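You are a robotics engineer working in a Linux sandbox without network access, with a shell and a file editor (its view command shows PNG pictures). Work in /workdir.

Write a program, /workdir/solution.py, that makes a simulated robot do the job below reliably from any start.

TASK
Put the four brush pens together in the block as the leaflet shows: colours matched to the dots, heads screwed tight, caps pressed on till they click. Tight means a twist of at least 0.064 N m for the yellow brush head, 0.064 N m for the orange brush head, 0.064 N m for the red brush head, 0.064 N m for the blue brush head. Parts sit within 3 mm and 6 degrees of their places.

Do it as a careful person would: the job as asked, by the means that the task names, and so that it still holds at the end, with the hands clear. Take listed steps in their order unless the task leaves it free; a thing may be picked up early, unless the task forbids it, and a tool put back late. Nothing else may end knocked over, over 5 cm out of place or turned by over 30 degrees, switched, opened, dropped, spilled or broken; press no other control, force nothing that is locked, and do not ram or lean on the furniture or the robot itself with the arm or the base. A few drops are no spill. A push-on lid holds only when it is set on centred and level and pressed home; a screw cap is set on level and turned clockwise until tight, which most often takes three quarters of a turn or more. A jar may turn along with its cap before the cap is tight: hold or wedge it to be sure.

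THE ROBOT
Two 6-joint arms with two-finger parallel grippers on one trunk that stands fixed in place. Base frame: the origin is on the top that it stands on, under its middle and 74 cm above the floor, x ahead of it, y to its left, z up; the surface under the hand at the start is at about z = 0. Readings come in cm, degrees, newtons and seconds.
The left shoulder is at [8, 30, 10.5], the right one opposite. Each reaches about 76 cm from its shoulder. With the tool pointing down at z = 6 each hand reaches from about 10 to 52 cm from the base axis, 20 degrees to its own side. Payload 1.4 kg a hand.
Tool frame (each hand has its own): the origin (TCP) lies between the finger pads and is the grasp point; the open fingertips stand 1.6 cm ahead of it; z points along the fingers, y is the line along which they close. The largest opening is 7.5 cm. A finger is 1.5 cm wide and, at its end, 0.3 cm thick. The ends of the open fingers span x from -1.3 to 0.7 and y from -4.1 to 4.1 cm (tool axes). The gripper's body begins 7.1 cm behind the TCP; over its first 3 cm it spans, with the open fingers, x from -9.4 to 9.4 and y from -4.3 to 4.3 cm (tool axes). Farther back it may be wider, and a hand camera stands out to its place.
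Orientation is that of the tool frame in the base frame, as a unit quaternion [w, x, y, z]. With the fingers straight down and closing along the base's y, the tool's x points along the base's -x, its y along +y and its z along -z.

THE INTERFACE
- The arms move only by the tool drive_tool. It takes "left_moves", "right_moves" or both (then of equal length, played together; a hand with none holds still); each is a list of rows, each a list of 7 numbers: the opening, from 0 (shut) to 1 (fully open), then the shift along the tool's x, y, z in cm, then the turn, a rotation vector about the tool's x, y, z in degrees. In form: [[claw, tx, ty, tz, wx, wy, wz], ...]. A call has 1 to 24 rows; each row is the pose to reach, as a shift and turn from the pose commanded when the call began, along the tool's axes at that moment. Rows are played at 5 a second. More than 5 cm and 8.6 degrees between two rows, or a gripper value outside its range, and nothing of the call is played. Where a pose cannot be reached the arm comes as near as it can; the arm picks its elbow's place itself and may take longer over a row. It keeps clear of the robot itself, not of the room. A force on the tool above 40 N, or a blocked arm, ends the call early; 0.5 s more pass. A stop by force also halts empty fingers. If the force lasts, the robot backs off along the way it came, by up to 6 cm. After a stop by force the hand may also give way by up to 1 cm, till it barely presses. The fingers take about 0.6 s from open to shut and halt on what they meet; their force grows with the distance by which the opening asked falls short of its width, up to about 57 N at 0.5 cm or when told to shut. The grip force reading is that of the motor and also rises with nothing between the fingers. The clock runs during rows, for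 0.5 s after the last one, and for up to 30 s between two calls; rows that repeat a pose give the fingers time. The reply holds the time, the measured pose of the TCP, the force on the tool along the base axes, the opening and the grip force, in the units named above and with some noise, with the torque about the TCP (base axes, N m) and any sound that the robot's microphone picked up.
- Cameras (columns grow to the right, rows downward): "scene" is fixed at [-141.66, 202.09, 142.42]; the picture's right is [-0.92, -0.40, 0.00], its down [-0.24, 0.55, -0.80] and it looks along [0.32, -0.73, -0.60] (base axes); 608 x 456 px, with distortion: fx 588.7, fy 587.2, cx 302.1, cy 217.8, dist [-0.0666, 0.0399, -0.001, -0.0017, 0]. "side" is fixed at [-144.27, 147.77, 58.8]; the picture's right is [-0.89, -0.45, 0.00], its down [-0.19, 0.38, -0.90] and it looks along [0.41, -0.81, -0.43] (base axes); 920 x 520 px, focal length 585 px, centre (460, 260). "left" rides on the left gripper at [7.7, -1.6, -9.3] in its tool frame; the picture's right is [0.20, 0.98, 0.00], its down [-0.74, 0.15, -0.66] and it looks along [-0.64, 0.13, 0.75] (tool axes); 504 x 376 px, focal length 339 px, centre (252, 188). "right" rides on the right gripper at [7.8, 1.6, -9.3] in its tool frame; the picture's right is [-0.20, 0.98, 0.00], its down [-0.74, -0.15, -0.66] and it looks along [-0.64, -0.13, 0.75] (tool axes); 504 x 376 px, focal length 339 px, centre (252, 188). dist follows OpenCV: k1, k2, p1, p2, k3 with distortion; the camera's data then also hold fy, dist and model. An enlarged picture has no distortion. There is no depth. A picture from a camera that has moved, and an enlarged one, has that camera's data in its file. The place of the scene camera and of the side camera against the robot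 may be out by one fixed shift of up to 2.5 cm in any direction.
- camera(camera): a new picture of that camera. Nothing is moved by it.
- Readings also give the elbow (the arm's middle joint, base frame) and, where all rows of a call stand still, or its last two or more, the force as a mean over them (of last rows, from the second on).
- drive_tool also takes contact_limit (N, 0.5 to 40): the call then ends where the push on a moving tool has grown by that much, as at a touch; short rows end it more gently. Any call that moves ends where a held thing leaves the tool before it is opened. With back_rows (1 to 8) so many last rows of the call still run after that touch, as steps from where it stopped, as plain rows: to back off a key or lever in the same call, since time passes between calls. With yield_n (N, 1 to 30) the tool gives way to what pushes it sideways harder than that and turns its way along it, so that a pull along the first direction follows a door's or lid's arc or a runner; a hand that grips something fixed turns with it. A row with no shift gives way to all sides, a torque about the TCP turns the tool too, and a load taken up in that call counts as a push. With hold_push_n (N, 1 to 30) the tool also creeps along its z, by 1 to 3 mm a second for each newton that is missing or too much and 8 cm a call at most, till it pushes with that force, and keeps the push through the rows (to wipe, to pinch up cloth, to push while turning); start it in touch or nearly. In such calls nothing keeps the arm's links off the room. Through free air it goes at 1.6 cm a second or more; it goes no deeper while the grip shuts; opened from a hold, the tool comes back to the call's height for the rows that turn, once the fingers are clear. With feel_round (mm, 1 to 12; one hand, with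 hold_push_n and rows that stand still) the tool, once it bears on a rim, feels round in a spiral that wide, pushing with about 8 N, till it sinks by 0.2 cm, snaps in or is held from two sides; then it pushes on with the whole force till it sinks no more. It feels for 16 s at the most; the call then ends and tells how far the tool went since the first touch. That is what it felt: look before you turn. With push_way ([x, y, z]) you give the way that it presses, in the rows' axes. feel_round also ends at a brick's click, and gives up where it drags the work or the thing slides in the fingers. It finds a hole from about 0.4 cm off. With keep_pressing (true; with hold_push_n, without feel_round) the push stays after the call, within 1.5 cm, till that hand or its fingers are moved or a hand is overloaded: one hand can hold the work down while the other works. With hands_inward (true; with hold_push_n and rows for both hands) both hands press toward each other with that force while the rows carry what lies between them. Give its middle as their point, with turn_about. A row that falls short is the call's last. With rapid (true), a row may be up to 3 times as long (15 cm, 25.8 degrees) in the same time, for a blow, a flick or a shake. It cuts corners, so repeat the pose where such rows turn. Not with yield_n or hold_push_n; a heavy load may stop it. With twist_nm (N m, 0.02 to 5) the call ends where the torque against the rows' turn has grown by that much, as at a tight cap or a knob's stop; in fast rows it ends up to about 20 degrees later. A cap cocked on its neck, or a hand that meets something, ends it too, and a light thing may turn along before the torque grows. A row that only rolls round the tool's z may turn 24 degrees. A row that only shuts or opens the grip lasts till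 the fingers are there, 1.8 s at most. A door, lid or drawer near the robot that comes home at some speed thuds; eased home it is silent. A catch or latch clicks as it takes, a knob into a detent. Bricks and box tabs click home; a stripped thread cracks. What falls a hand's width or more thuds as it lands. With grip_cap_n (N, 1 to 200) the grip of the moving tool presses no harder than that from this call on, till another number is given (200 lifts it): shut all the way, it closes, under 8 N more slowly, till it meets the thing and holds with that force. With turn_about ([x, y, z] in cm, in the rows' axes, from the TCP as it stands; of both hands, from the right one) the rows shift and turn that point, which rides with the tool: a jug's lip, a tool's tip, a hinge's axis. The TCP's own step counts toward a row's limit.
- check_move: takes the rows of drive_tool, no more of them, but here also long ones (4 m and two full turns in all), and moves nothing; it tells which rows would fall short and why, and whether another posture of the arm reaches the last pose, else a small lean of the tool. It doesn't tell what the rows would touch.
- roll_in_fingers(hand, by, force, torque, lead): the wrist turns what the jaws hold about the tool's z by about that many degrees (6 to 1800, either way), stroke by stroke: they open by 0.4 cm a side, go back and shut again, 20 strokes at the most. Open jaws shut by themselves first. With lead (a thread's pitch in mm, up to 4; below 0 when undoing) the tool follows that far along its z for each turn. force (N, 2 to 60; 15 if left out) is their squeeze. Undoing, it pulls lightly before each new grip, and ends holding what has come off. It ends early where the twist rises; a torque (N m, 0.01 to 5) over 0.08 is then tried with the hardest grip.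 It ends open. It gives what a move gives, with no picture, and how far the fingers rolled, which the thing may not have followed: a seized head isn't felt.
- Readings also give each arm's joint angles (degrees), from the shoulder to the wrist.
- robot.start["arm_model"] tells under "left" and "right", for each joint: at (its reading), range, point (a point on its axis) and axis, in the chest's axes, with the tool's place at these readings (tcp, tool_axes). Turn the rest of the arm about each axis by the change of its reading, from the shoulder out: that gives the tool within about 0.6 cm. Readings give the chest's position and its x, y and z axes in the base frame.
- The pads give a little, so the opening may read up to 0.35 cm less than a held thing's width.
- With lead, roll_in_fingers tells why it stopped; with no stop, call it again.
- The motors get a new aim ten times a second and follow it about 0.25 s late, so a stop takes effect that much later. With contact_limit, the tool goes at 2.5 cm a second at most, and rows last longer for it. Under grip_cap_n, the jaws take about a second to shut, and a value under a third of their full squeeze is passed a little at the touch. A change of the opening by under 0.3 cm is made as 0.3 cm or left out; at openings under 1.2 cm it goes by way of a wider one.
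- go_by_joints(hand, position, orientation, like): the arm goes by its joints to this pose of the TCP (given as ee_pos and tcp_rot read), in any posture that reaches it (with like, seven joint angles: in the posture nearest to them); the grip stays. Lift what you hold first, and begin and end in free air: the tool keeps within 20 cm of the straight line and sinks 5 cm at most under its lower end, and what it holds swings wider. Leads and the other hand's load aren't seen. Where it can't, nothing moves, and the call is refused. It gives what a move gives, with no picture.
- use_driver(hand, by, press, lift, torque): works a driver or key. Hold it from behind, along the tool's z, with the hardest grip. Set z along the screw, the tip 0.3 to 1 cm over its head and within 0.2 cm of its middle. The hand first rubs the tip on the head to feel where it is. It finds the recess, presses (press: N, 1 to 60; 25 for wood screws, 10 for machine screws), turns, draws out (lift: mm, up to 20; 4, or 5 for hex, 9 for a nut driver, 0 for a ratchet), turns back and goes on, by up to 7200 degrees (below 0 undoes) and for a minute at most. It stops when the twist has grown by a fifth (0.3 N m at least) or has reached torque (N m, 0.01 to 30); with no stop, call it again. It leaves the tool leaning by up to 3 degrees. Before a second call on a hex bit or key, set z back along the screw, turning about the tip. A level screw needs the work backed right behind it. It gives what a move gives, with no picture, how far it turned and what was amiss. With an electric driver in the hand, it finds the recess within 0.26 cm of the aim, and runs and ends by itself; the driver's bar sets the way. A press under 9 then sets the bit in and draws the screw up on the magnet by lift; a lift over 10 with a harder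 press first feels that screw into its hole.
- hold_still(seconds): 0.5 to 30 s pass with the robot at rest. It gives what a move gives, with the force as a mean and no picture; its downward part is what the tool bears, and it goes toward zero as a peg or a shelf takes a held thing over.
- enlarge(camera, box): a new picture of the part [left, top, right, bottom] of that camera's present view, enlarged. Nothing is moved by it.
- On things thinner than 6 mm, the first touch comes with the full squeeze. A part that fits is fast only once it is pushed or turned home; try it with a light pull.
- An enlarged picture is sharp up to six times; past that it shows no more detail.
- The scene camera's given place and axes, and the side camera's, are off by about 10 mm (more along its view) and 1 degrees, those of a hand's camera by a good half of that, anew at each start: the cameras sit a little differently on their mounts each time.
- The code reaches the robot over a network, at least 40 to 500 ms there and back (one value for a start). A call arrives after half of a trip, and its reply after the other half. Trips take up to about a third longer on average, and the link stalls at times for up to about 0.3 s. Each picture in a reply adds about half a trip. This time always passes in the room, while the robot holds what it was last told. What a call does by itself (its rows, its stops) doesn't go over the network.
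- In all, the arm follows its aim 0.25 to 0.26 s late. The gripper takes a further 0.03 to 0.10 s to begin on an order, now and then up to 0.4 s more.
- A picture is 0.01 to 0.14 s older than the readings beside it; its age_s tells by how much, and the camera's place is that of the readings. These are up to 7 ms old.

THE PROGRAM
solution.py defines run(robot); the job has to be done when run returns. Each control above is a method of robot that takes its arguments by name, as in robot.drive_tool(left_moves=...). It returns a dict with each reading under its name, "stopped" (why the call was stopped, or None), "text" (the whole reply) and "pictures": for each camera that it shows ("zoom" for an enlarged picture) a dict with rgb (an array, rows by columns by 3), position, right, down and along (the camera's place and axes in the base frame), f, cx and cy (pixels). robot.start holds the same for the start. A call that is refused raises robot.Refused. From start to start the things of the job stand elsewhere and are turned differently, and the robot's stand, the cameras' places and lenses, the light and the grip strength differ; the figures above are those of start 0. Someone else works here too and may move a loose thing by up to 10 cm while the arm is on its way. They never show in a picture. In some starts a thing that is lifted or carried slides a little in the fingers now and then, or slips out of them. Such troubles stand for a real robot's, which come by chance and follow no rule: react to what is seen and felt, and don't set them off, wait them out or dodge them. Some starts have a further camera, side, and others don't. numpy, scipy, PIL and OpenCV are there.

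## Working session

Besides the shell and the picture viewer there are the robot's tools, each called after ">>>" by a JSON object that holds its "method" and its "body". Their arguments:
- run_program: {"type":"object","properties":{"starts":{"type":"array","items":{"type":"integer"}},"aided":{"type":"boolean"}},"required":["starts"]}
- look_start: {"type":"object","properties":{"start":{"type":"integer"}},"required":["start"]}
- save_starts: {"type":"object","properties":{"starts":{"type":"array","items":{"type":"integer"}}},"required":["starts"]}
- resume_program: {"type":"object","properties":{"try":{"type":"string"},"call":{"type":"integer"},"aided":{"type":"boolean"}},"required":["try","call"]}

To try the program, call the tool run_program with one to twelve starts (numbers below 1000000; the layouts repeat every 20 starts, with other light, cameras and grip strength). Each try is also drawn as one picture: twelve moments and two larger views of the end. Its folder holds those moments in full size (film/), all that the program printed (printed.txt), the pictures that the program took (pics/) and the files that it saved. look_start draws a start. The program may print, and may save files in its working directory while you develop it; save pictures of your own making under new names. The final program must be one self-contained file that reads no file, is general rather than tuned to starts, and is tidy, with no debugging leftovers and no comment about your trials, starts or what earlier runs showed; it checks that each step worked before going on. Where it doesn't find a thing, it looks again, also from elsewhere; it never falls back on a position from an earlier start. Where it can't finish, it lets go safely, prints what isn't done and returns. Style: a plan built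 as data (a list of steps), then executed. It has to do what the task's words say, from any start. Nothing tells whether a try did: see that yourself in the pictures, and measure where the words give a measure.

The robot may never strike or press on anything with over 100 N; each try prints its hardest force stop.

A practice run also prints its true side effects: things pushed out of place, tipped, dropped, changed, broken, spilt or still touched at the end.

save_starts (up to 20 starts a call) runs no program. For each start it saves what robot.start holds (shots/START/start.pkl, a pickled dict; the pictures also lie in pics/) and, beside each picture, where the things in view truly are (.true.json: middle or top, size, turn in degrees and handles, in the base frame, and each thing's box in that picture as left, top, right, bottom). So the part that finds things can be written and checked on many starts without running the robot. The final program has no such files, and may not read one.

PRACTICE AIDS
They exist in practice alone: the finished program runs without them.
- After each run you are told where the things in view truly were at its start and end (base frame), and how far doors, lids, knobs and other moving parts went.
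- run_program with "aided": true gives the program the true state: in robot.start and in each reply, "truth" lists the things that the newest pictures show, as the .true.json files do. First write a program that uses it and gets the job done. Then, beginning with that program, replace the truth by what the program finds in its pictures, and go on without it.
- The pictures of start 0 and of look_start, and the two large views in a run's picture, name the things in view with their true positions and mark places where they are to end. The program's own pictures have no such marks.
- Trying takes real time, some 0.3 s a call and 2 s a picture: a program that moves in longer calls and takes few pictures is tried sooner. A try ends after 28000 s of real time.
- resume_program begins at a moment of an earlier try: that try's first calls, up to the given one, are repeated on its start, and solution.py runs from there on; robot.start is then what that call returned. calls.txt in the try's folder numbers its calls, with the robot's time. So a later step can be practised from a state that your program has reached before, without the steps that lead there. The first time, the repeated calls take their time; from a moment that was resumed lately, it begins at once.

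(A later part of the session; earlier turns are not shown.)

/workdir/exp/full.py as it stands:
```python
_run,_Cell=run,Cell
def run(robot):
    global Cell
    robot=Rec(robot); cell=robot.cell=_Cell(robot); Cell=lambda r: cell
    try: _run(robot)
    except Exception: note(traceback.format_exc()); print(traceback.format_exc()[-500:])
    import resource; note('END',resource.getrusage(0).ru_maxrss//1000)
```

View /workdir/view/a.png

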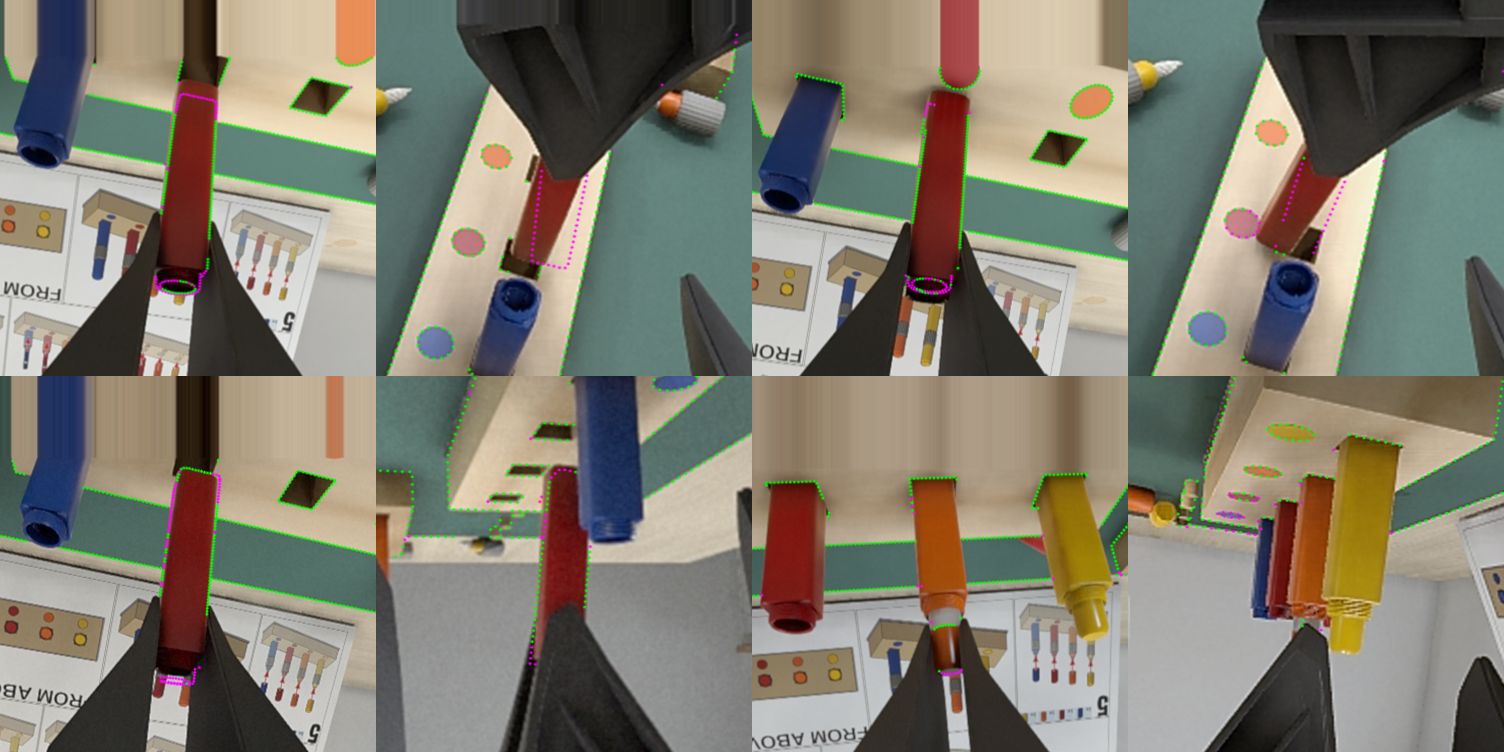

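```bash
cd /workdir && wc -l src/*.py exp/dev.py exp/full.py && cat src/a_kin.py src/b_space.py
```

```text
   159 src/a_kin.py
   121 src/b_space.py
   296 src/c_vision.py
   218 src/d_things.py
   257 src/e_arm.py
   117 src/f_find.py
   252 src/g_cell.py
   135 src/h_grasp.py
   166 src/i_measure.py
   272 src/j_handle.py
   119 src/k_finish.py
    89 src/l_plan.py
    57 exp/dev.py
     7 exp/full.py
  2265 total
import collections
import itertools

import cv2
import numpy as np
from scipy import ndimage, optimize
from scipy.spatial import ConvexHull
from scipy.spatial.transform import Rotation

# ---------------------------------------------------------------- geometry
# Lengths are in cm and angles in radians; a pose is a 4 x 4 matrix.

DEG = np.pi / 180
EX, EY, EZ = np.eye(3)


def unit(v):
    v = np.asarray(v, float)
    return v / np.maximum(np.linalg.norm(v, axis=-1, keepdims=True), 1e-12)


def rot(vector):
    return Rotation.from_rotvec(vector).as_matrix()


def rotvec(matrix):
    return Rotation.from_matrix(matrix).as_rotvec()


def pose(position=(0, 0, 0), axes=np.eye(3)):
    position, axes = np.asarray(position, float), np.asarray(axes, float)
    out = np.zeros(np.broadcast_shapes(position.shape[:-1], axes.shape[:-2]) + (4, 4))
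    out[..., :3, :3], out[..., :3, 3], out[..., 3, 3] = axes, position, 1
    return out


def inv(frame):
    back = np.swapaxes(frame[..., :3, :3], -1, -2)
    return pose(-(back @ frame[..., :3, 3:])[..., 0], back)


def apply(frame, points):
    return np.asarray(points, float) @ frame[:3, :3].T + frame[:3, 3]


def shifted(frame, shift):
    out = frame.copy()
    out[..., :3, 3] += shift
    return out


def nudge(six):
    """The small pose with shift six[:3] and rotation vector six[3:]."""
    return pose(six[:3], rot(six[3:]))


def as_six(frame):
    return np.concatenate([frame[:3, 3], rotvec(frame[:3, :3])])


def wrap(angle):
    return (angle + np.pi) % (2 * np.pi) - np.pi


def about(axis, angle):
    """Rotations about a coordinate axis (0, 1 or 2), for any array of angles."""
    angle = np.asarray(angle, float)
    out = np.zeros(angle.shape + (3, 3))
    i, j = (axis + 1) % 3, (axis + 2) % 3
    out[..., axis, axis] = 1
    out[..., i, i] = out[..., j, j] = np.cos(angle)
    out[..., j, i] = np.sin(angle)
    out[..., i, j] = -out[..., j, i]
    return out


# -------------------------------------------------------------- kinematics
# Joints: swing, shoulder, elbow, wrist pitch, wrist side swing, roll.

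HANDS = ("left", "right")
SIDE = {"left": 1, "right": -1}
OTHER = {"left": "right", "right": "left"}
DOWN = np.diag([-1.0, 1.0, -1.0])
SHOULDER_OUT, UPPER_ARM, WRIST = 2.0, 26.4, 7.4
FOREARM, FOREARM_BEND = np.hypot(24.5, 6.0), np.arctan2(6.0, 24.5)
WRIST_TO_TCP = np.array([4.4, 0.0, 16.63])
LOW = np.array([-148, -88, 2, -88, -88, -118]) * DEG
HIGH = np.array([148, 118, 175, 88, 88, 118]) * DEG


def arm_root(hand):
    return np.array([6.0, 30.0 * SIDE[hand], 10.5])


def joints_from_reading(hand, angles):
    a, s = np.asarray(angles) * DEG, SIDE[hand]
    return np.array([-s * a[0], a[1], a[3], a[4], s * (a[5] - np.pi / 2), s * a[6]])


def reading_from_joints(hand, q):
    s = SIDE[hand]
    return [float(a / DEG) for a in (-s * q[0], q[1], 0, q[2], q[3], s * q[4] + np.pi / 2, s * q[5])]


def links(hand, q):
    """Shoulder, elbow, both wrist centres and the tool's pose, for any array of joints."""
    q = np.asarray(q, float)
    out = np.stack([np.cos(q[..., 0]), np.sin(q[..., 0]), 0 * q[..., 0]], -1)

    def along(angle):
        return out * np.sin(angle)[..., None] + EZ * np.cos(angle)[..., None]

    pitch = q[..., 1] + q[..., 2] + q[..., 3]
    shoulder = arm_root(hand) + SHOULDER_OUT * out
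    elbow = shoulder + UPPER_ARM * along(q[..., 1])
    wrist = elbow + FOREARM * along(q[..., 1] + q[..., 2] - FOREARM_BEND)
    knuckle = wrist + WRIST * along(pitch)
    axes = about(2, q[..., 0]) @ about(1, pitch - np.pi) @ about(0, q[..., 4]) @ about(2, q[..., 5]) @ DOWN
    return shoulder, elbow, wrist, knuckle, pose(knuckle + axes @ WRIST_TO_TCP, axes)


def forward(hand, q):
    return links(hand, q)[-1]


def levers(hand, q, point):
    """How far a point of the tool moves for each radian of each joint: (6, 3)."""
    places = (forward(hand, q + 1e-5 * np.eye(7, 6)) @ np.append(point, 1))[:, :3]
    return (places[:6] - places[6]) / 1e-5


def solve(hand, tool):
    """Joints for any array of tool poses, and the room (radians) that they leave to their limits."""
    axes = tool[..., :3, :3]
    knuckle = tool[..., :3, 3] - axes @ WRIST_TO_TCP - arm_root(hand)
    swing = np.arctan2(knuckle[..., 1], knuckle[..., 0])
    m = about(2, -swing) @ axes @ DOWN
    side = -np.arcsin(np.clip(m[..., 1, 2], -1, 1))
    pitch = np.arctan2(m[..., 0, 2], m[..., 2, 2]) + np.pi
    roll = np.arctan2(m[..., 1, 0], m[..., 1, 1])
    out = np.hypot(knuckle[..., 0], knuckle[..., 1]) - SHOULDER_OUT - WRIST * np.sin(pitch)
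    up = knuckle[..., 2] - WRIST * np.cos(pitch)
    cosine = (out ** 2 + up ** 2 - UPPER_ARM ** 2 - FOREARM ** 2) / (2 * UPPER_ARM * FOREARM)
    bend = np.arccos(np.clip(cosine, -1, 1))
    shoulder = np.arctan2(out, up) - np.arctan2(FOREARM * np.sin(bend), UPPER_ARM + FOREARM * np.cos(bend))
    elbow = bend + FOREARM_BEND
    q = np.stack([swing, shoulder, elbow, pitch - shoulder - elbow, side, roll], -1)
    room = np.minimum(q - LOW, HIGH - q).min(-1)
    return q, np.minimum(room, (bend - 15 * DEG) / 2 - np.maximum(cosine - 1, 0))


def reading_pose(reply, hand):
    w, x, y, z = reply[hand + "_tcp_rot"]
    return pose(reply[hand + "_ee_pos"], Rotation.from_quat([x, y, z, w]).as_matrix())


def quaternion(axes):
    x, y, z, w = Rotation.from_matrix(axes).as_quat()
    return [float(w), float(x), float(y), float(z)]


# --------------------------------------------------------------- free space
# An arm is a set of balls; the bench is a list of boxes and cylinders.

MAX_OPEN = 7.5
FINGER_BALLS = np.array([  # tool x, tool z, radius
    (x, z, radius) for z, radius, front, back, count in (
        (1.35, 0.18, 0.42, -0.5, 2), (0.7, 0.21, 0.45, -1.0, 3), (0.0, 0.26, 0.4, -1.55, 3),
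        (-0.9, 0.33, 0.33, -2.3, 4), (-2.0, 0.5, 0.2, -3.2, 4), (-3.3, 0.75, -0.1, -4.2, 4),
        (-4.8, 1.0, -0.35, -5.3, 4), (-6.2, 1.15, -0.5, -8.3, 4)) for x in np.linspace(front, back, count)])
BODY_BALLS = np.array(  # tool x, y, z, radius
    [(x, y, -8.1, 1.15) for x in (-8.4, -6.4, -4.4, -2.4, -0.5) for y in (-3.2, 0.0, 3.2) if y or x in (-8.4, -0.5)]
    + [(-4.4, 0.0, z, 3.2) for z in (-11.0, -14.0, -17.5)] + [(-8.2, 0.0, -10.3, 1.5)])
CAMERA_BALLS = np.array([(8.7, -1.8, -10.7, 1.8), (6.0, -1.3, -11.4, 0.8), (4.0, -1.0, -11.7, 0.8),
                         (2.0, -0.7, -12.0, 0.8), (0.0, -0.3, -12.2, 0.8)])
N_FINGER = 2 * len(FINGER_BALLS)


def hand_balls(hand, width, load=None):
    """Balls of the hand in the tool's frame: fingers first, then body, camera and load."""
    x, z, r = FINGER_BALLS.T
    fingers = [np.stack([x, s * (width / 2 + r), z, r], 1) for s in (1, -1)]
    camera = CAMERA_BALLS * [1, SIDE[hand], 1, 1]
    return np.vstack(fingers + [BODY_BALLS, camera] + ([] if load is None else [load]))


def arm_balls(hand, q, local):
    """Centres (n, k, 3) and radii (k) of the hand's balls and the links' for joints (n, 6)."""
    shoulder, elbow, wrist, knuckle, tool = links(hand, q)
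    on_hand = local[:, :3] @ np.swapaxes(tool[:, :3, :3], 1, 2) + tool[:, None, :3, 3]
    motor = (about(2, q[:, 0]) @ about(1, q[:, 1:4].sum(1) - np.pi))[:, :, 0]
    crook = elbow + 6.0 * (about(2, q[:, 0]) @ about(1, q[:, 1:3].sum(1) - np.pi / 2))[:, :, 2]
    centres = [knuckle + 5.6 * motor, (wrist + knuckle) / 2, wrist]
    centres += [wrist + t * (crook - wrist) for t in (0.2, 0.4, 0.6, 0.8)]
    centres += [elbow + t * (shoulder - elbow) for t in (0.0, 0.25)]
    radii = [4.0, 3.6, 4.0, 3.6, 3.6, 3.8, 4.2, 5.5, 4.8]
    return np.concatenate([on_hand, np.stack(centres, 1)], 1), np.concatenate([local[:, 3], radii])


class Solid:
    """A box (three half sizes) or a cylinder along z (radius, half length) about its frame."""

    def __init__(self, frame, half):
        self.centre, self.axes, self.half = frame[:3, 3], frame[:3, :3], np.asarray(half, float)
        self.extent = np.abs(self.axes) @ self.half[[0, -2, -1]]

    def distance(self, points):
        local = np.abs((points - self.centre) @ self.axes)
        if len(self.half) == 2:
            local = np.stack([np.hypot(local[..., 0], local[..., 1]), local[..., 2]], -1)
        over = local - self.half
        return np.linalg.norm(np.maximum(over, 0), axis=-1) + np.minimum(over.max(-1), 0)

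    def blocks(self, eye, points, grow=0.0):
        """Whether its bounding box lies between the eye and each point."""
        start, way = (eye - self.centre) @ self.axes, (points - eye) @ self.axes
        way = np.where(np.abs(way) < 1e-9, 1e-9, way)
        half = self.half[[0, -2, -1]] + grow
        a, b = (-half - start) / way, (half - start) / way
        near, far = np.minimum(a, b).max(-1), np.maximum(a, b).min(-1)
        return (near < far) & (far > 0) & (near < 1)


def gaps(centres, radii, solids, far=5.0):
    """The free distance of each ball from the solids, up to far."""
    points = centres.reshape(-1, 3)
    size = np.broadcast_to(radii, centres.shape[:-1]).ravel()
    gap = np.full(len(points), far)
    for solid in solids:
        near = np.flatnonzero(np.abs(points[:, 1] - solid.centre[1]) < solid.extent[1] + size + gap)
        reach = (size + gap)[near, None]
        near = near[(np.abs(points[near] - solid.centre) < solid.extent + reach).all(1)]
        gap[near] = np.minimum(gap[near], solid.distance(points[near]) - size[near])
    return gap.reshape(centres.shape[:-1])


def ball_gaps(centres, radii, others, other_radii):
    """The least distance between each set of balls and one other set."""
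    squares = (centres ** 2).sum(-1)[..., None] + (others ** 2).sum(-1) - 2 * centres @ others.T
    return (np.sqrt(np.maximum(squares, 0)) - radii[:, None] - other_radii).min((-1, -2))


def balls_block(eye, points, centres, radii):
    """Whether any ball lies on the line of sight from an eye to each point."""
    way = points - eye
    to_ball = centres - np.asarray(eye)[..., None, :]
    t = np.clip((to_ball * way[:, None]).sum(-1) / (way ** 2).sum(-1)[:, None], 0, 1)
    return (np.linalg.norm(to_ball - t[..., None] * way[:, None], axis=-1) < radii).any(1)


def joint_line(a, b, step=2.0 * DEG):
    count = int(np.ceil(np.abs(b - a).max() / step)) + 1
    return a + np.linspace(0, 1, max(count, 2))[:, None] * (b - a)


def find_path(start, goal, free, rng, tries=400):
    """Corner points of a free path in joint space (two growing trees), or None."""
    def clear(a, b):
        line = joint_line(a, b)
        return free(line[::5]).all() and free(line).all()

    if clear(start, goal):
        return [start, goal]
    spread = np.array([25, 25, 25, 35, 30, 30]) * DEG
    raised = (start + goal) / 2 - np.array([0, 15, 0, 10, 0, 0]) * DEG
    samples = np.clip(raised + rng.normal(size=(tries, 6)) * spread * rng.uniform(0.2, 1.5, (tries, 1)),
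                      LOW + 6 * DEG, HIGH - 6 * DEG)
    samples = samples[(samples[:, 2] > 40 * DEG) & free(samples)]
    samples = samples[np.argsort(np.linalg.norm(samples - start, axis=1) + np.linalg.norm(samples - goal, axis=1))]
    trees = ([[start]], [[goal]])
    for sample in samples[:150]:
        grown = []
        for tree in trees:
            nearest = sorted(tree[1:], key=lambda path: np.abs(path[-1] - sample).max())[:2]
            grown.append(next((path + [sample] for path in tree[:1] + nearest if clear(path[-1], sample)), None))
            if grown[-1]:
                tree.append(grown[-1])
        if all(grown):
            return grown[0] + grown[1][-2::-1]
    return None
```

```bash
cd /workdir && cat src/c_vision.py src/d_things.py
```

```text
# ------------------------------------------------------------------ pictures
# Things are drawn as convex pieces, whose outlines are matched to the pictures' edges.

COLOURS = ("yellow", "orange", "red", "blue")
MATERIALS = COLOURS + ("paint", "mat", "wood", "grey", "white", "black", "hole")
NEUTRAL = np.isin(MATERIALS, ("grey", "white"))
PLAIN_EDGE = 0.15
MAT_TINT = np.array([62.0, 88.0, 81.0])


def ramp(value, zero, one):
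    return np.clip((value - zero) / (one - zero), 0, 1)


def band(value, a, b, c, d):
    return np.minimum(ramp(value, a, b), ramp(value, d, c))


def hue_saturation_value(rgb):
    hsv = cv2.cvtColor(np.ascontiguousarray(rgb, np.float32), cv2.COLOR_RGB2HSV)
    return (hsv[..., 0] + 60) % 360 - 60, hsv[..., 1], hsv[..., 2]


def mat_colour(rgb):
    """The median colour of the green mat in a raw picture, or None."""
    rgb = cv2.GaussianBlur(rgb, (0, 0), 1.5)[::3, ::3] / 255
    h, s, v = hue_saturation_value(rgb)
    green = (h > 110) & (h < 200) & (s > 0.16) & (v > 0.16)
    return np.median(rgb[green], 0) if green.sum() > 400 else None


def material_maps(rgb):
    """For each pixel, how well its colour suits each material (0 to 1)."""
    h, s, v = hue_saturation_value(cv2.GaussianBlur(rgb, (0, 0), 0.7))
    lit = ramp(v, 0.05, 0.12)
    plain = ramp(s - 0.008 / (v + 0.01), 0.25, 0.17)
    mat = band(h, 95, 130, 190, 205) * band(s, 0.1, 0.18, 0.6, 0.7) * ramp(v, 0.02, 0.06)
    plain = plain * (1 - mat)
    paints = [
        band(h, 36, 40, 60, 68) * ramp(s + 0.015 * np.clip(h - 42, 0, 10), 0.52, 0.64) * lit,
        band(h, 8, 13, 27, 33) * ramp(s + 0.015 * np.clip(27 - h, -4, 8), 0.6, 0.72) * lit,
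        band(h, -25, -15, 6, 11) * ramp(s, 0.38, 0.52) * lit,
        band(h, 203, 212, 240, 250) * ramp(s, 0.3, 0.45) * lit]
    return np.stack(paints + [
        np.max(paints, 0),
        mat,
        band(h, 14, 22, 46, 60) * band(s, 0.06, 0.14, 0.6, 0.72) * ramp(v * s, 0.035, 0.07),
        plain * ramp(v, -0.1, 0.2),
        plain * ramp(v, 0.1, 0.45),
        plain * ramp(v, 0.5, 0.36),
        ramp(v / (ndimage.maximum_filter(v, 25) + 0.01), 0.9, 0.55)], -1).astype(np.float16)


class Shot:
    """A hand camera's picture. Its pose is first the expected one and then the measured one."""

    def __init__(self, picture, gain, camera):
        self.rgb = (picture["rgb"] * (gain / 255)).astype(np.float32)
        self.maps = material_maps(self.rgb)
        self.light = np.log(cv2.GaussianBlur(self.rgb.mean(2), (0, 0), 1.0) + 0.08)
        self.f, self.centre = picture["f"], np.array([picture["cx"], picture["cy"]]) - 0.5
        self.size = np.array(self.rgb.shape[1::-1])
        self.camera, self.gain, self.covers, self.arm = camera, gain, [], None

    def project(self, points):
        seen = apply(inv(self.camera), points)
        return seen[..., :2] / np.maximum(seen[..., 2:], 1e-3) * self.f + self.centre

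    def rays(self, pixels):
        flat = (np.asarray(pixels, float) - self.centre) / self.f
        return np.concatenate([flat, np.ones_like(flat[..., :1])], -1) @ self.camera[:3, :3].T

    def on_level(self, pixels, height):
        rays, eye = self.rays(pixels), self.camera[:3, 3]
        return eye + rays * ((height - eye[2]) / np.minimum(rays[..., 2:], -1e-3))

    def shows(self, pixels, margin=3):
        return ((pixels > margin) & (pixels < self.size - 1 - margin)).all(-1)

    def suits(self, pixels, material):
        cell = np.clip((pixels + 0.5).astype(int), 0, self.size - 1)
        return self.maps[cell[..., 1], cell[..., 0], material].astype(np.float32)

    def bounds(self, pixels, normals, material):
        """How much it looks as if a material ended between the pixels less and plus the normals."""
        inside, outside = (np.clip((pixels + s * normals + 0.5).astype(int), 0, self.size - 1) for s in (-1, 1))
        inner, outer = (self.maps[at[..., 1], at[..., 0], material].astype(np.float32) for at in (inside, outside))
        apart = 1 - 0.85 * outer
        if NEUTRAL[material].any():
            step = self.light[inside[..., 1], inside[..., 0]] - self.light[outside[..., 1], outside[..., 0]]
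            apart = np.maximum(apart, 0.8 * NEUTRAL[material] * ramp(np.abs(step), 0.05, 0.4))
        return inner * apart

    def flow(self, points, pivot):
        """How the points' pixels move with a shift and a turn about the pivot: (n, 2, 6)."""
        seen = apply(inv(self.camera), points)
        lens = np.zeros((len(points), 2, 3))
        lens[:, 0, 0] = lens[:, 1, 1] = 1
        lens[:, :, 2] = -seen[:, :2] / seen[:, 2:]
        shift = (lens * (self.f / seen[:, 2])[:, None, None]) @ self.camera[:3, :3].T
        return np.concatenate([shift, np.cross((points - pivot)[:, None], shift)], 2)


def camera_pose(picture):
    u, _, v = np.linalg.svd(np.stack([picture["right"], picture["down"], picture["along"]], 1))
    return pose(picture["position"], u @ v)


class Piece:
    """A convex piece of one material. One that has a facing is flat and seen from that side only."""

    def __init__(self, corners, material, facing=None, weight=1.0):
        self.corners, self.material = np.asarray(corners, float), MATERIALS.index(material)
        self.facing, self.weight = facing, weight
        if facing is None:
            self.planes = np.unique(ConvexHull(self.corners).equations.round(5), axis=0)

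    def moved(self, frame):
        facing = None if self.facing is None else frame[:3, :3] @ self.facing
        return Piece(apply(frame, self.corners), MATERIALS[self.material], facing, self.weight)

    def entry(self, frame, eye, points):
        """Where (0 at the eye, 1 at the point) each line of sight enters the piece; inf if it misses."""
        back = inv(frame)
        start, ends = apply(back, eye), apply(back, points)
        middle = (self.corners.min(0) + self.corners.max(0)) / 2
        radius = np.linalg.norm(self.corners - middle, axis=1).max()
        near = np.linalg.norm(np.cross(unit(ends - start), middle - start), axis=1) < radius
        out = np.full(len(points), np.inf)
        if near.any():
            slope = (ends[near] - start) @ self.planes[:, :3].T + 1e-12
            t = -(self.planes[:, :3] @ start + self.planes[:, 3]) / slope
            first, last = np.where(slope < 0, t, 0).max(1), np.where(slope > 0, t, np.inf).min(1)
            out[near] = np.where(first < last, first, np.inf)
        return out


def first_hit(eye, points, bodies):
    """The nearest entry of each line of sight into the bodies, and the material there."""
    nearest, material = np.full(len(points), np.inf), np.full(len(points), -1)
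    for pieces, frame in bodies:
        for piece in pieces:
            if piece.facing is None:
                entry = piece.entry(frame, eye, points)
                material[entry < nearest] = piece.material
                nearest = np.minimum(nearest, entry)
    return nearest, material


class Outline:
    """Points along the visible outlines of a body's pieces, with their outward normals in the picture."""

    def __init__(self, shot, pieces, frame, others=(), spacing=4.0, margin=3.0):
        eye, rows = shot.camera[:3, 3], [np.zeros((0, 8))]
        for index, piece in enumerate(pieces):
            corners = apply(frame, piece.corners)
            corners = corners[(corners - eye) @ shot.camera[:3, 2] > 1.0]
            if len(corners) < 3 or not piece.weight:
                continue
            if piece.facing is not None and (frame[:3, :3] @ piece.facing) @ unit(eye - corners.mean(0)) < 0.1:
                continue
            pixels = shot.project(corners)
            ring = cv2.convexHull(pixels.astype(np.float32), returnPoints=False)[:, 0]
            after = np.roll(ring, -1)
            sides = pixels[after] - pixels[ring]
            ends = np.concatenate([[0], np.cumsum(np.linalg.norm(sides, axis=1))])
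            marks = np.arange(spacing / 2, ends[-1], spacing)
            side = np.searchsorted(ends, marks, "right") - 1
            t = (marks - ends[side]) / (ends[side + 1] - ends[side])
            depth = (corners - eye) @ shot.camera[:3, 2]
            a, b = ring[side], after[side]
            t = t * depth[a] / (t * depth[a] + (1 - t) * depth[b])
            rows.append(np.column_stack([corners[a] + t[:, None] * (corners[b] - corners[a]),
                                         unit(sides[side, ::-1] * [1, -1]),
                                         np.tile([piece.material, piece.weight, index], (len(t), 1))]))
        rows = np.vstack(rows)
        self.whole = len(rows)
        rows = rows[shot.shows(shot.project(rows[:, :3]))]
        points, pixels = rows[:, :3], shot.project(rows[:, :3])
        depth = ((points - eye) @ shot.camera[:3, 2])[:, None]
        beside = [eye + shot.rays(pixels + s * margin * rows[:, 3:5]) * depth for s in (1, -1)]
        slack = 1 - 0.12 / np.linalg.norm(points - eye, axis=1)
        others = list(others) + shot.covers
        outside, behind = first_hit(eye, beside[0], others + [(pieces, frame)])
        keep = (first_hit(eye, points, [(pieces, frame)])[0] > slack) & (first_hit(eye, beside[1], others)[0] > slack)
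        keep &= (behind != rows[:, 5]) & ((outside > slack) | (first_hit(eye, beside[0], others)[0] > slack))
        rows = rows[keep]
        self.points, self.pixels, self.normals = rows[:, :3], pixels[keep], rows[:, 3:5]
        self.material, self.weight, self.piece = rows[:, 5].astype(int), rows[:, 6], rows[:, 7].astype(int)

    def __len__(self):
        return len(self.points)


def edge_offsets(shot, outline, reach):
    """The three likeliest edges along each normal: their offsets in pixels and their strengths.

    Any edge has a strength of up to PLAIN_EDGE, one where the right material ends of up to 1.
    """
    steps = np.arange(-reach - 5, reach + 5.01, 0.5)
    at = (outline.pixels[:, None] + steps[:, None] * outline.normals[:, None]).astype(np.float32)
    along = (outline.normals[:, None, ::-1] * [1, -1]).astype(np.float32)
    rgb = sum(cv2.remap(shot.rgb, at + s * along, None, cv2.INTER_LINEAR, borderMode=cv2.BORDER_REPLICATE)
              for s in (-1.2, 0, 1.2)) / 3
    slope = np.linalg.norm(ndimage.gaussian_filter1d(rgb, 1.3, axis=1, order=1), axis=2) * 2
    suits = ndimage.uniform_filter1d(shot.suits(at, outline.material[:, None]), 7, axis=1)
    light = ndimage.uniform_filter1d(rgb.mean(2), 5, axis=1) + 0.03
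    inner, outer = np.roll(suits, 6, 1), np.roll(suits, -5, 1)
    step = np.log(np.roll(light, -5, 1) / np.roll(light, 5, 1))
    black, hole = (outline.material[:, None] == MATERIALS.index(name) for name in ("black", "hole"))
    stands_out = ramp(np.where(NEUTRAL[outline.material, None], 0.7 * np.abs(step), step * (black | hole)), 0.05, 0.36)
    contrast = slope / (light + 0.1)
    strength = np.maximum(np.where(hole, stands_out, inner * np.maximum(1 - 0.75 * outer, stands_out)), PLAIN_EDGE)
    strength *= contrast / (contrast + 0.06)
    before, after = np.roll(slope, 1, 1), np.roll(slope, -1, 1)
    strength *= (slope >= before) & (slope > after) & (np.abs(steps) <= reach) & shot.shows(at, 1)
    exact = steps + 0.25 * (before - after) / np.minimum(before + after - 2 * slope, -1e-6)
    best = np.argsort(-strength, 1)[:, :3]
    return np.clip(np.take_along_axis(exact, best, 1), -99, 99), np.take_along_axis(strength, best, 1)


class Fit:
    """The pose of a body that best suits some pictures, near a guess.

    spread (6 x k) holds the ways in which the guess may be wrong, as shifts and turns about the pivot.
    """

    def __init__(self, shots, pieces, guess, spread, pivot=None, others=(), spacing=4.0):
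        self.shots, self.pieces, self.guess, self.others, self.spacing = shots, pieces, guess, others, spacing
        self.spread = np.diag(spread) if np.ndim(spread) == 1 else spread
        self.pivot = guess[:3, 3] if pivot is None else pivot
        self.error = np.zeros(self.spread.shape[1])
        self.search()
        for reach, scales in ((7, (4.0, 3.0, 2.0, 1.5, 1.0)), (3, (1.0, 0.8, 0.7, 0.7))):
            self.refine(reach, scales)

    @property
    def frame(self):
        return pose(self.pivot) @ nudge(self.spread @ self.error) @ pose(-self.pivot) @ self.guess

    def outlines(self, spacing):
        pivot = self.pivot + (self.spread @ self.error)[:3]
        found = [(shot, Outline(shot, self.pieces, self.frame, self.others, spacing)) for shot in self.shots]
        return [(shot, line, shot.flow(line.points, pivot)) for shot, line in found if len(line)]

    def search(self):
        """Tries many poses for the one whose outline has its own materials just inside it."""
        rng, size = np.random.default_rng(0), len(self.error)
        for width in (1.0, 0.3):
            views = self.outlines(1.5 * self.spacing)
            if not views:
                return
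            swing = max(np.median(np.linalg.norm(flow @ self.spread, axis=(1, 2))) for _, _, flow in views)
            if swing * width < 3:
                return
            tries = rng.normal(size=(1500, size)) * width * rng.uniform(0.3, 1.5, (1500, 1))
            for round_ in range(7):
                gap = max(2.0, min(6.0, swing * width / 3) * 0.8 ** round_)
                score = np.hstack([self.contrast(*view, tries, gap) for view in views]).mean(1)
                score -= 0.004 * ((self.error + tries) ** 2).sum(1)
                elite = tries[np.argsort(-score)[:30]]
                noise = rng.normal(size=(500, 30)) @ (elite - elite.mean(0)) / np.sqrt(30)
                noise = noise * rng.uniform(0.1, 1, (500, 1)) + rng.normal(size=(500, size)) / swing
                tries = np.vstack([elite, elite[rng.integers(0, 15, 500)] + noise])
            self.error = self.error + elite[0]

    def contrast(self, shot, line, flow, tries, gap):
        some = slice(None, None, 1 + len(line) // 250)
        moved = line.pixels[some] + (tries @ (flow[some] @ self.spread).reshape(-1, tries.shape[1]).T).reshape(
            len(tries), -1, 2)
        return shot.bounds(moved, gap * line.normals[some], line.material[some])

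    def refine(self, reach, scales):
        views = self.outlines(self.spacing)
        if not views:
            self.information, self.count = np.zeros((6, 6)), 0
            self.match = self.quality = self.seen = 0.0
            return
        offsets, strength = (np.vstack(part) for part in zip(*[edge_offsets(s, line, reach) for s, line, _ in views]))
        across = np.vstack([np.einsum("ni,nij->nj", line.normals, flow) for _, line, flow in views])
        trust = np.concatenate([line.weight for _, line, _ in views])
        slope, start = across @ self.spread, self.error
        for scale in scales:
            miss = offsets - (slope @ (self.error - start))[:, None]
            vote = strength * np.exp(-0.5 * (miss / scale) ** 2)
            total = vote.sum(1) + 1e-9
            weight = trust * total / (total + 0.25) * total.clip(0, 0.5) * 2 / max(scale, 1.0) ** 2
            pull = slope.T @ (weight * (vote * miss).sum(1) / total) - self.error
            self.error = self.error + np.linalg.solve(slope.T @ (weight[:, None] * slope) + np.eye(len(start)), pull)
        self.information = across.T @ (weight[:, None] * across)
        self.count = int((total > PLAIN_EDGE).sum())
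        self.match, self.quality = self.count / len(total), float(total.sum() / (len(total) + 20))
        self.seen = max(len(line) / line.whole for _, line, _ in views)
        self.views, self.votes, self.miss = views, total, (vote * miss).sum(1) / total


# -------------------------------------------------------------------- things
# A part's frame has its origin at the foot and z toward the top. The bench's frame lies on the
# table under the block's middle, with x away from the robot and y along the row of holes.

KINDS = ("barrel", "cartridge", "head", "cap")
LENGTH = {"barrel": 8.6, "cartridge": 9.2, "head": 5.8, "cap": 3.7}
RADIUS = {"barrel": 0.89, "cartridge": 0.58, "head": 1.08, "cap": 0.99}
SEAT = {"barrel": 0.0, "cartridge": 0.6, "head": 8.0, "cap": 10.8}  # over the barrel's foot
MOUTH = {"barrel": 2.8, "cartridge": 8.0, "head": 1.8, "cap": 3.05}  # over the seat, where a part meets its pen
ENTERED = {"barrel": 2.5, "cartridge": 7.88, "head": 1.0, "cap": 1.0}  # over the seat, where it is surely in
MAT_HALF, MAT_TOP = (14.95, 40.97), 0.9
BLOCK_HALF, BLOCK_TOP, HOLE_HALF, HOLE_FLOOR = (3.6, 11.59), 4.9, 0.96, 2.1
HOLES = [(0.6, y) for y in (8.4, 2.8, -2.8, -8.4)]
DOTS = [(-2.1, y) for _, y in HOLES]
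RACKS = {"barrel": ((2.5, 10.73), (8.0, 27.8), 3.5), "cartridge": ((2.0, 10.73), (8.0, -27.8), 4.3)}
SLOTS = {kind: [(x, y + 5.2 * (i - 1.5), 1.3) for i in range(4)] for kind, (_, (x, y), _) in RACKS.items()}
PEGS, PEG_RADIUS, PEG_TOP = [(-4.0, y) for slots in SLOTS.values() for _, y, _ in slots], 0.52, 1.95
ROOM = [Solid(pose((-3, 0, 35)), (7, 35)), Solid(pose((0, -88, 35)), (100, 15, 100))] + [
    Solid(pose(arm_root(hand) - 3.5 * EZ), (6.5, 7)) for hand in HANDS]
TABLE = Solid(pose((0, 0, -50)), (200, 200, 50))


def ring(radius, z, centre=(0, 0)):
    angles = np.arange(20) * np.pi / 10
    return np.stack([centre[0] + radius * np.cos(angles), centre[1] + radius * np.sin(angles), z + 0 * angles], 1)


def lathe(*profile, centre=(0, 0)):
    return np.vstack([ring(radius, z, centre) for radius, z in profile])


def slab(half, heights, centre=(0, 0)):
    xs, ys = (np.linspace(-h, h, int(h / 1.5) + 2) for h in half)
    return np.array([(centre[0] + x, centre[1] + y, z) for z in heights for x in xs for y in ys
                     if abs(x) == half[0] or abs(y) == half[1]])


def box(frame, half, top, centre=(0, 0)):
    return Solid(frame @ pose((*centre, top / 2 - 1)), (*half, top / 2 + 1))


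def part_pieces(kind, colour):
    if kind == "barrel":
        square = [(a * x, b * y, z) for z in (0, 8.0) for a in (1, -1) for b in (1, -1)
                  for x, y in ((0.855, 0.66), (0.8, 0.8), (0.66, 0.855))]
        return [Piece(square, colour), Piece(lathe((0.76, 8.0), (0.76, 8.57)), colour),
                Piece(ring(0.62, 8.57), "hole", EZ, 0.3)]
    if kind == "cartridge":
        return [Piece(lathe((0.37, 0), (0.57, 0.18), (0.57, 1.62)), colour),
                Piece(lathe((0.58, 1.62), (0.58, 2.43)), "white"),
                Piece(lathe((0.57, 2.43), (0.57, 6.77)), colour),
                Piece(lathe((0.58, 6.77), (0.58, 7.58)), "white"),
                Piece(lathe((0.57, 7.58), (0.57, 9.02), (0.37, 9.2)), colour)]
    if kind == "head":
        return [Piece(lathe((1.1, 0), (1.1, 2.52), (0.92, 2.79)), "grey"),
                Piece(lathe((0.72, 2.77), (0.72, 3.58), (0.46, 3.97)), colour),
                Piece(lathe((0.34, 3.97), (0.39, 4.7), (0.04, 5.8)), "white")]
    return [Piece(lathe((1.0, 0), (1.0, 3.31), (0.83, 3.69)), colour)]


def finger_pieces(s):
    def piece(weight, *rows):
        return Piece([(x, s * y, z) for x, z, *ys in rows for y in ys], "black", weight=weight)

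    return [piece(1, (0.667, 1.431, -0.035, 0.24), (-0.412, 1.382, -0.035, 0.23), (-0.749, 1.182, -0.035, 0.23),
                  (-4.491, -3, 0.166, 0.4), (0.655, -1.155, 0.166, 0.722)),
            piece(1, (0.655, -1.155, 0.166, 0.722), (0.666, -3, 0.166, 1.471), (-3, -3, 0.2, 0.4)),
            piece(0, (-4.59, -3, 0, 0.5), (0.72, -2.95, 0, 1.52), (-1.9, -5.5, 0, 2.2), (-5.8, -4, 0, 1),
                  (0.7, -5.5, 0, 2.3), (0.7, -7, 0, 2.3), (-7.5, -7, 0, 2.2))]


FINGERS = {s: finger_pieces(s) for s in (1, -1)}
PALM = [Piece(slab((5.2, 4.3), (-7.1, -9.3), (-4.3, 0)), "black", weight=0),
        Piece(lathe((3.2, -9.3), (3.2, -20), centre=(-4.4, 0)), "black", weight=0)]
FURNITURE = ([Piece(slab(MAT_HALF, [MAT_TOP]), "mat", EZ, 0.5)]
             + [Piece(slab(half, (MAT_TOP, top), centre), "wood") for half, centre, top in RACKS.values()]
             + [Piece(lathe((PEG_RADIUS, MAT_TOP), (PEG_RADIUS, PEG_TOP), centre=peg), "wood") for peg in PEGS])
BLOCK = ([Piece(slab(BLOCK_HALF, (1.43, BLOCK_TOP)), "wood")]
         + [Piece(slab((HOLE_HALF, HOLE_HALF), [BLOCK_TOP], hole), "hole", EZ) for hole in HOLES]
         + [Piece(ring(0.79, BLOCK_TOP, dot), "paint", EZ) for dot in DOTS])


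def lying_axes(heading):
    """The axes of a part that lies with its top toward the heading; its x points down."""
    return about(2, heading) @ about(1, np.pi / 2)


class Part:
    def __init__(self, kind, colour):
        self.kind, self.colour, self.name = kind, colour, f"{colour} {kind}"
        self.length, self.radius, self.pieces = LENGTH[kind], RADIUS[kind], part_pieces(kind, colour)
        self.frame = self.last_seen = None
        self.held = self.mounted = self.done = False
        self.sureness = 0.0  # that its ends are not mistaken for each other
        self.troubles = 0

    def lose(self):
        self.last_seen = self.last_seen if self.frame is None else self.middle
        self.frame, self.held, self.mounted, self.sureness = None, False, False, 0.0

    def point(self, height):
        return apply(self.frame, (0, 0, height))

    @property
    def middle(self):
        return self.point(self.length / 2)

    @property
    def upright(self):
        return abs(self.frame[2, 2]) > 0.8

    @property
    def end_for_end(self):
        return pose(self.length * EZ, about(1, np.pi))

    def solids(self):
        frame, r = self.frame, self.radius
        if self.kind == "head":
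            return [Solid(frame @ pose((0, 0, 1.4)), (r, 1.4)), Solid(frame @ pose((0, 0, 4.3)), (0.6, 1.5))]
        half = (r, r, self.length / 2) if self.kind == "barrel" else (r, self.length / 2)
        return [Solid(frame @ pose((0, 0, self.length / 2)), half)]

    def balls(self, frame):
        heights = np.linspace(0.6 * self.radius, self.length - 0.6 * self.radius, int(self.length) + 1)
        return np.column_stack([apply(frame, heights[:, None] * EZ), np.full(len(heights), 1.2 * self.radius)])

    def spread(self, frame, shift, turn):
        """Ways for a fit to move it: shifts along the base's axes and turns about its own."""
        out = np.zeros((6, 6))
        out[:3, :3] = np.diag(np.broadcast_to(shift, 3))
        out[3:, 3:] = frame[:3, :3] * np.broadcast_to(turn, 3) * DEG
        return out if self.kind == "barrel" else out[:, :5]


class Bench:
    """All that is known of the work place."""

    def __init__(self):
        self.frame = self.block = None
        self.parts = {(kind, colour): Part(kind, colour) for kind in KINDS for colour in COLOURS}
        self.dot_votes = np.zeros((len(COLOURS), len(DOTS)))

    def resting(self, skip=()):
        return [p for p in self.parts.values() if p.frame is not None and not p.held and p not in skip]

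    def loose(self):
        return [p for p in self.resting() if not p.mounted]

    def missing(self):
        return [p for p in self.parts.values() if p.frame is None]

    @property
    def leaflet(self):
        return Solid(self.frame @ pose(16.7 * EX, about(1, 27 * DEG)) @ pose((5, 0, 14)), (5, 32, 17))

    def ground(self):
        return [TABLE] + ([] if self.frame is None else [box(self.frame, MAT_HALF, MAT_TOP)])

    def obstacles(self, skip=()):
        if self.frame is None:
            return ROOM + [box(np.eye(4), (30, 70), 12.0, (48, 0)), box(np.eye(4), (10, 45), 29.0, (54, 0))]
        out = ROOM + [self.leaflet, box(self.block, np.add(BLOCK_HALF, 0.1), BLOCK_TOP)]
        out += [Solid(self.frame @ pose((*peg, 0)), (PEG_RADIUS, PEG_TOP)) for peg in PEGS]
        for kind, (half, centre, top) in RACKS.items():
            out.append(box(self.frame, half, 10.6 if kind in self.unseen_kinds() else top, centre))
        return out + [solid for part in self.resting(skip) for solid in part.solids()]

    def bodies(self, skip=()):
        return [(FURNITURE, self.frame), (BLOCK, self.block)] + [(p.pieces, p.frame) for p in self.resting(skip)]

    def unseen_kinds(self):
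        return sorted({part.kind for part in self.missing() if part.last_seen is None})

    def unseen_slots(self):
        """Stand-ins for what may still stand unseen in the racks."""
        feet = [part.point(0) for part in self.resting()]
        frames = [(kind, self.frame @ pose(slot)) for kind in self.unseen_kinds() for slot in SLOTS.get(kind, ())]
        return [(self.parts[kind, COLOURS[0]].pieces, frame) for kind, frame in frames
                if all(np.linalg.norm(foot - frame[:3, 3]) > 1 for foot in feet)]

    def inside_mat(self, point):
        """How far a point is inside the mat's edge, seen from above."""
        return (MAT_HALF - np.abs(apply(inv(self.frame), point)[..., :2])).min(-1)

    def level(self, point):
        """The height of what a thing would rest on at this place."""
        tops = [(box(self.frame, half, 99, centre), top) for half, centre, top in RACKS.values()]
        tops += [(box(self.block, BLOCK_HALF, 99), BLOCK_TOP), (box(self.frame, MAT_HALF, 99), MAT_TOP)]
        return next((top for column, top in tops if column.distance(point) < 0), 0.0)

    def in_rack(self, part):
        return part.frame is not None and any(
            np.linalg.norm(apply(self.frame, slot) - part.point(0)) < 0.5 for slot in SLOTS.get(part.kind, ()))

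    def pen(self, part):
        """The parts that a part's pen has before it."""
        return [self.parts[kind, part.colour] for kind in KINDS[:KINDS.index(part.kind)]]

    def seat(self, part):
        """The pose that a part has in the finished pen."""
        barrel, foot = self.parts["barrel", part.colour], self.block @ pose((*self.hole(part.colour), HOLE_FLOOR))
        return (barrel.frame if barrel.mounted and part is not barrel else foot) @ pose(SEAT[part.kind] * EZ)

    def off_seat(self, part):
        """How far a part's foot is from its seat, sideways and upward, and how much it leans."""
        off = inv(self.seat(part)) @ part.frame
        return np.linalg.norm(off[:2, 3]), off[2, 3], np.arccos(np.clip(off[2, 2], -1, 1))

    def on_pen(self, part):
        aside, over, lean = self.off_seat(part)
        return aside < 0.5 and -0.6 < over < ENTERED[part.kind] and lean < 15 * DEG

    def hole(self, colour):
        """Where the hole beside the dot of this colour is, in the block's frame."""
        _, dots = optimize.linear_sum_assignment(-self.dot_votes)
        return HOLES[dots[COLOURS.index(colour)]]
```

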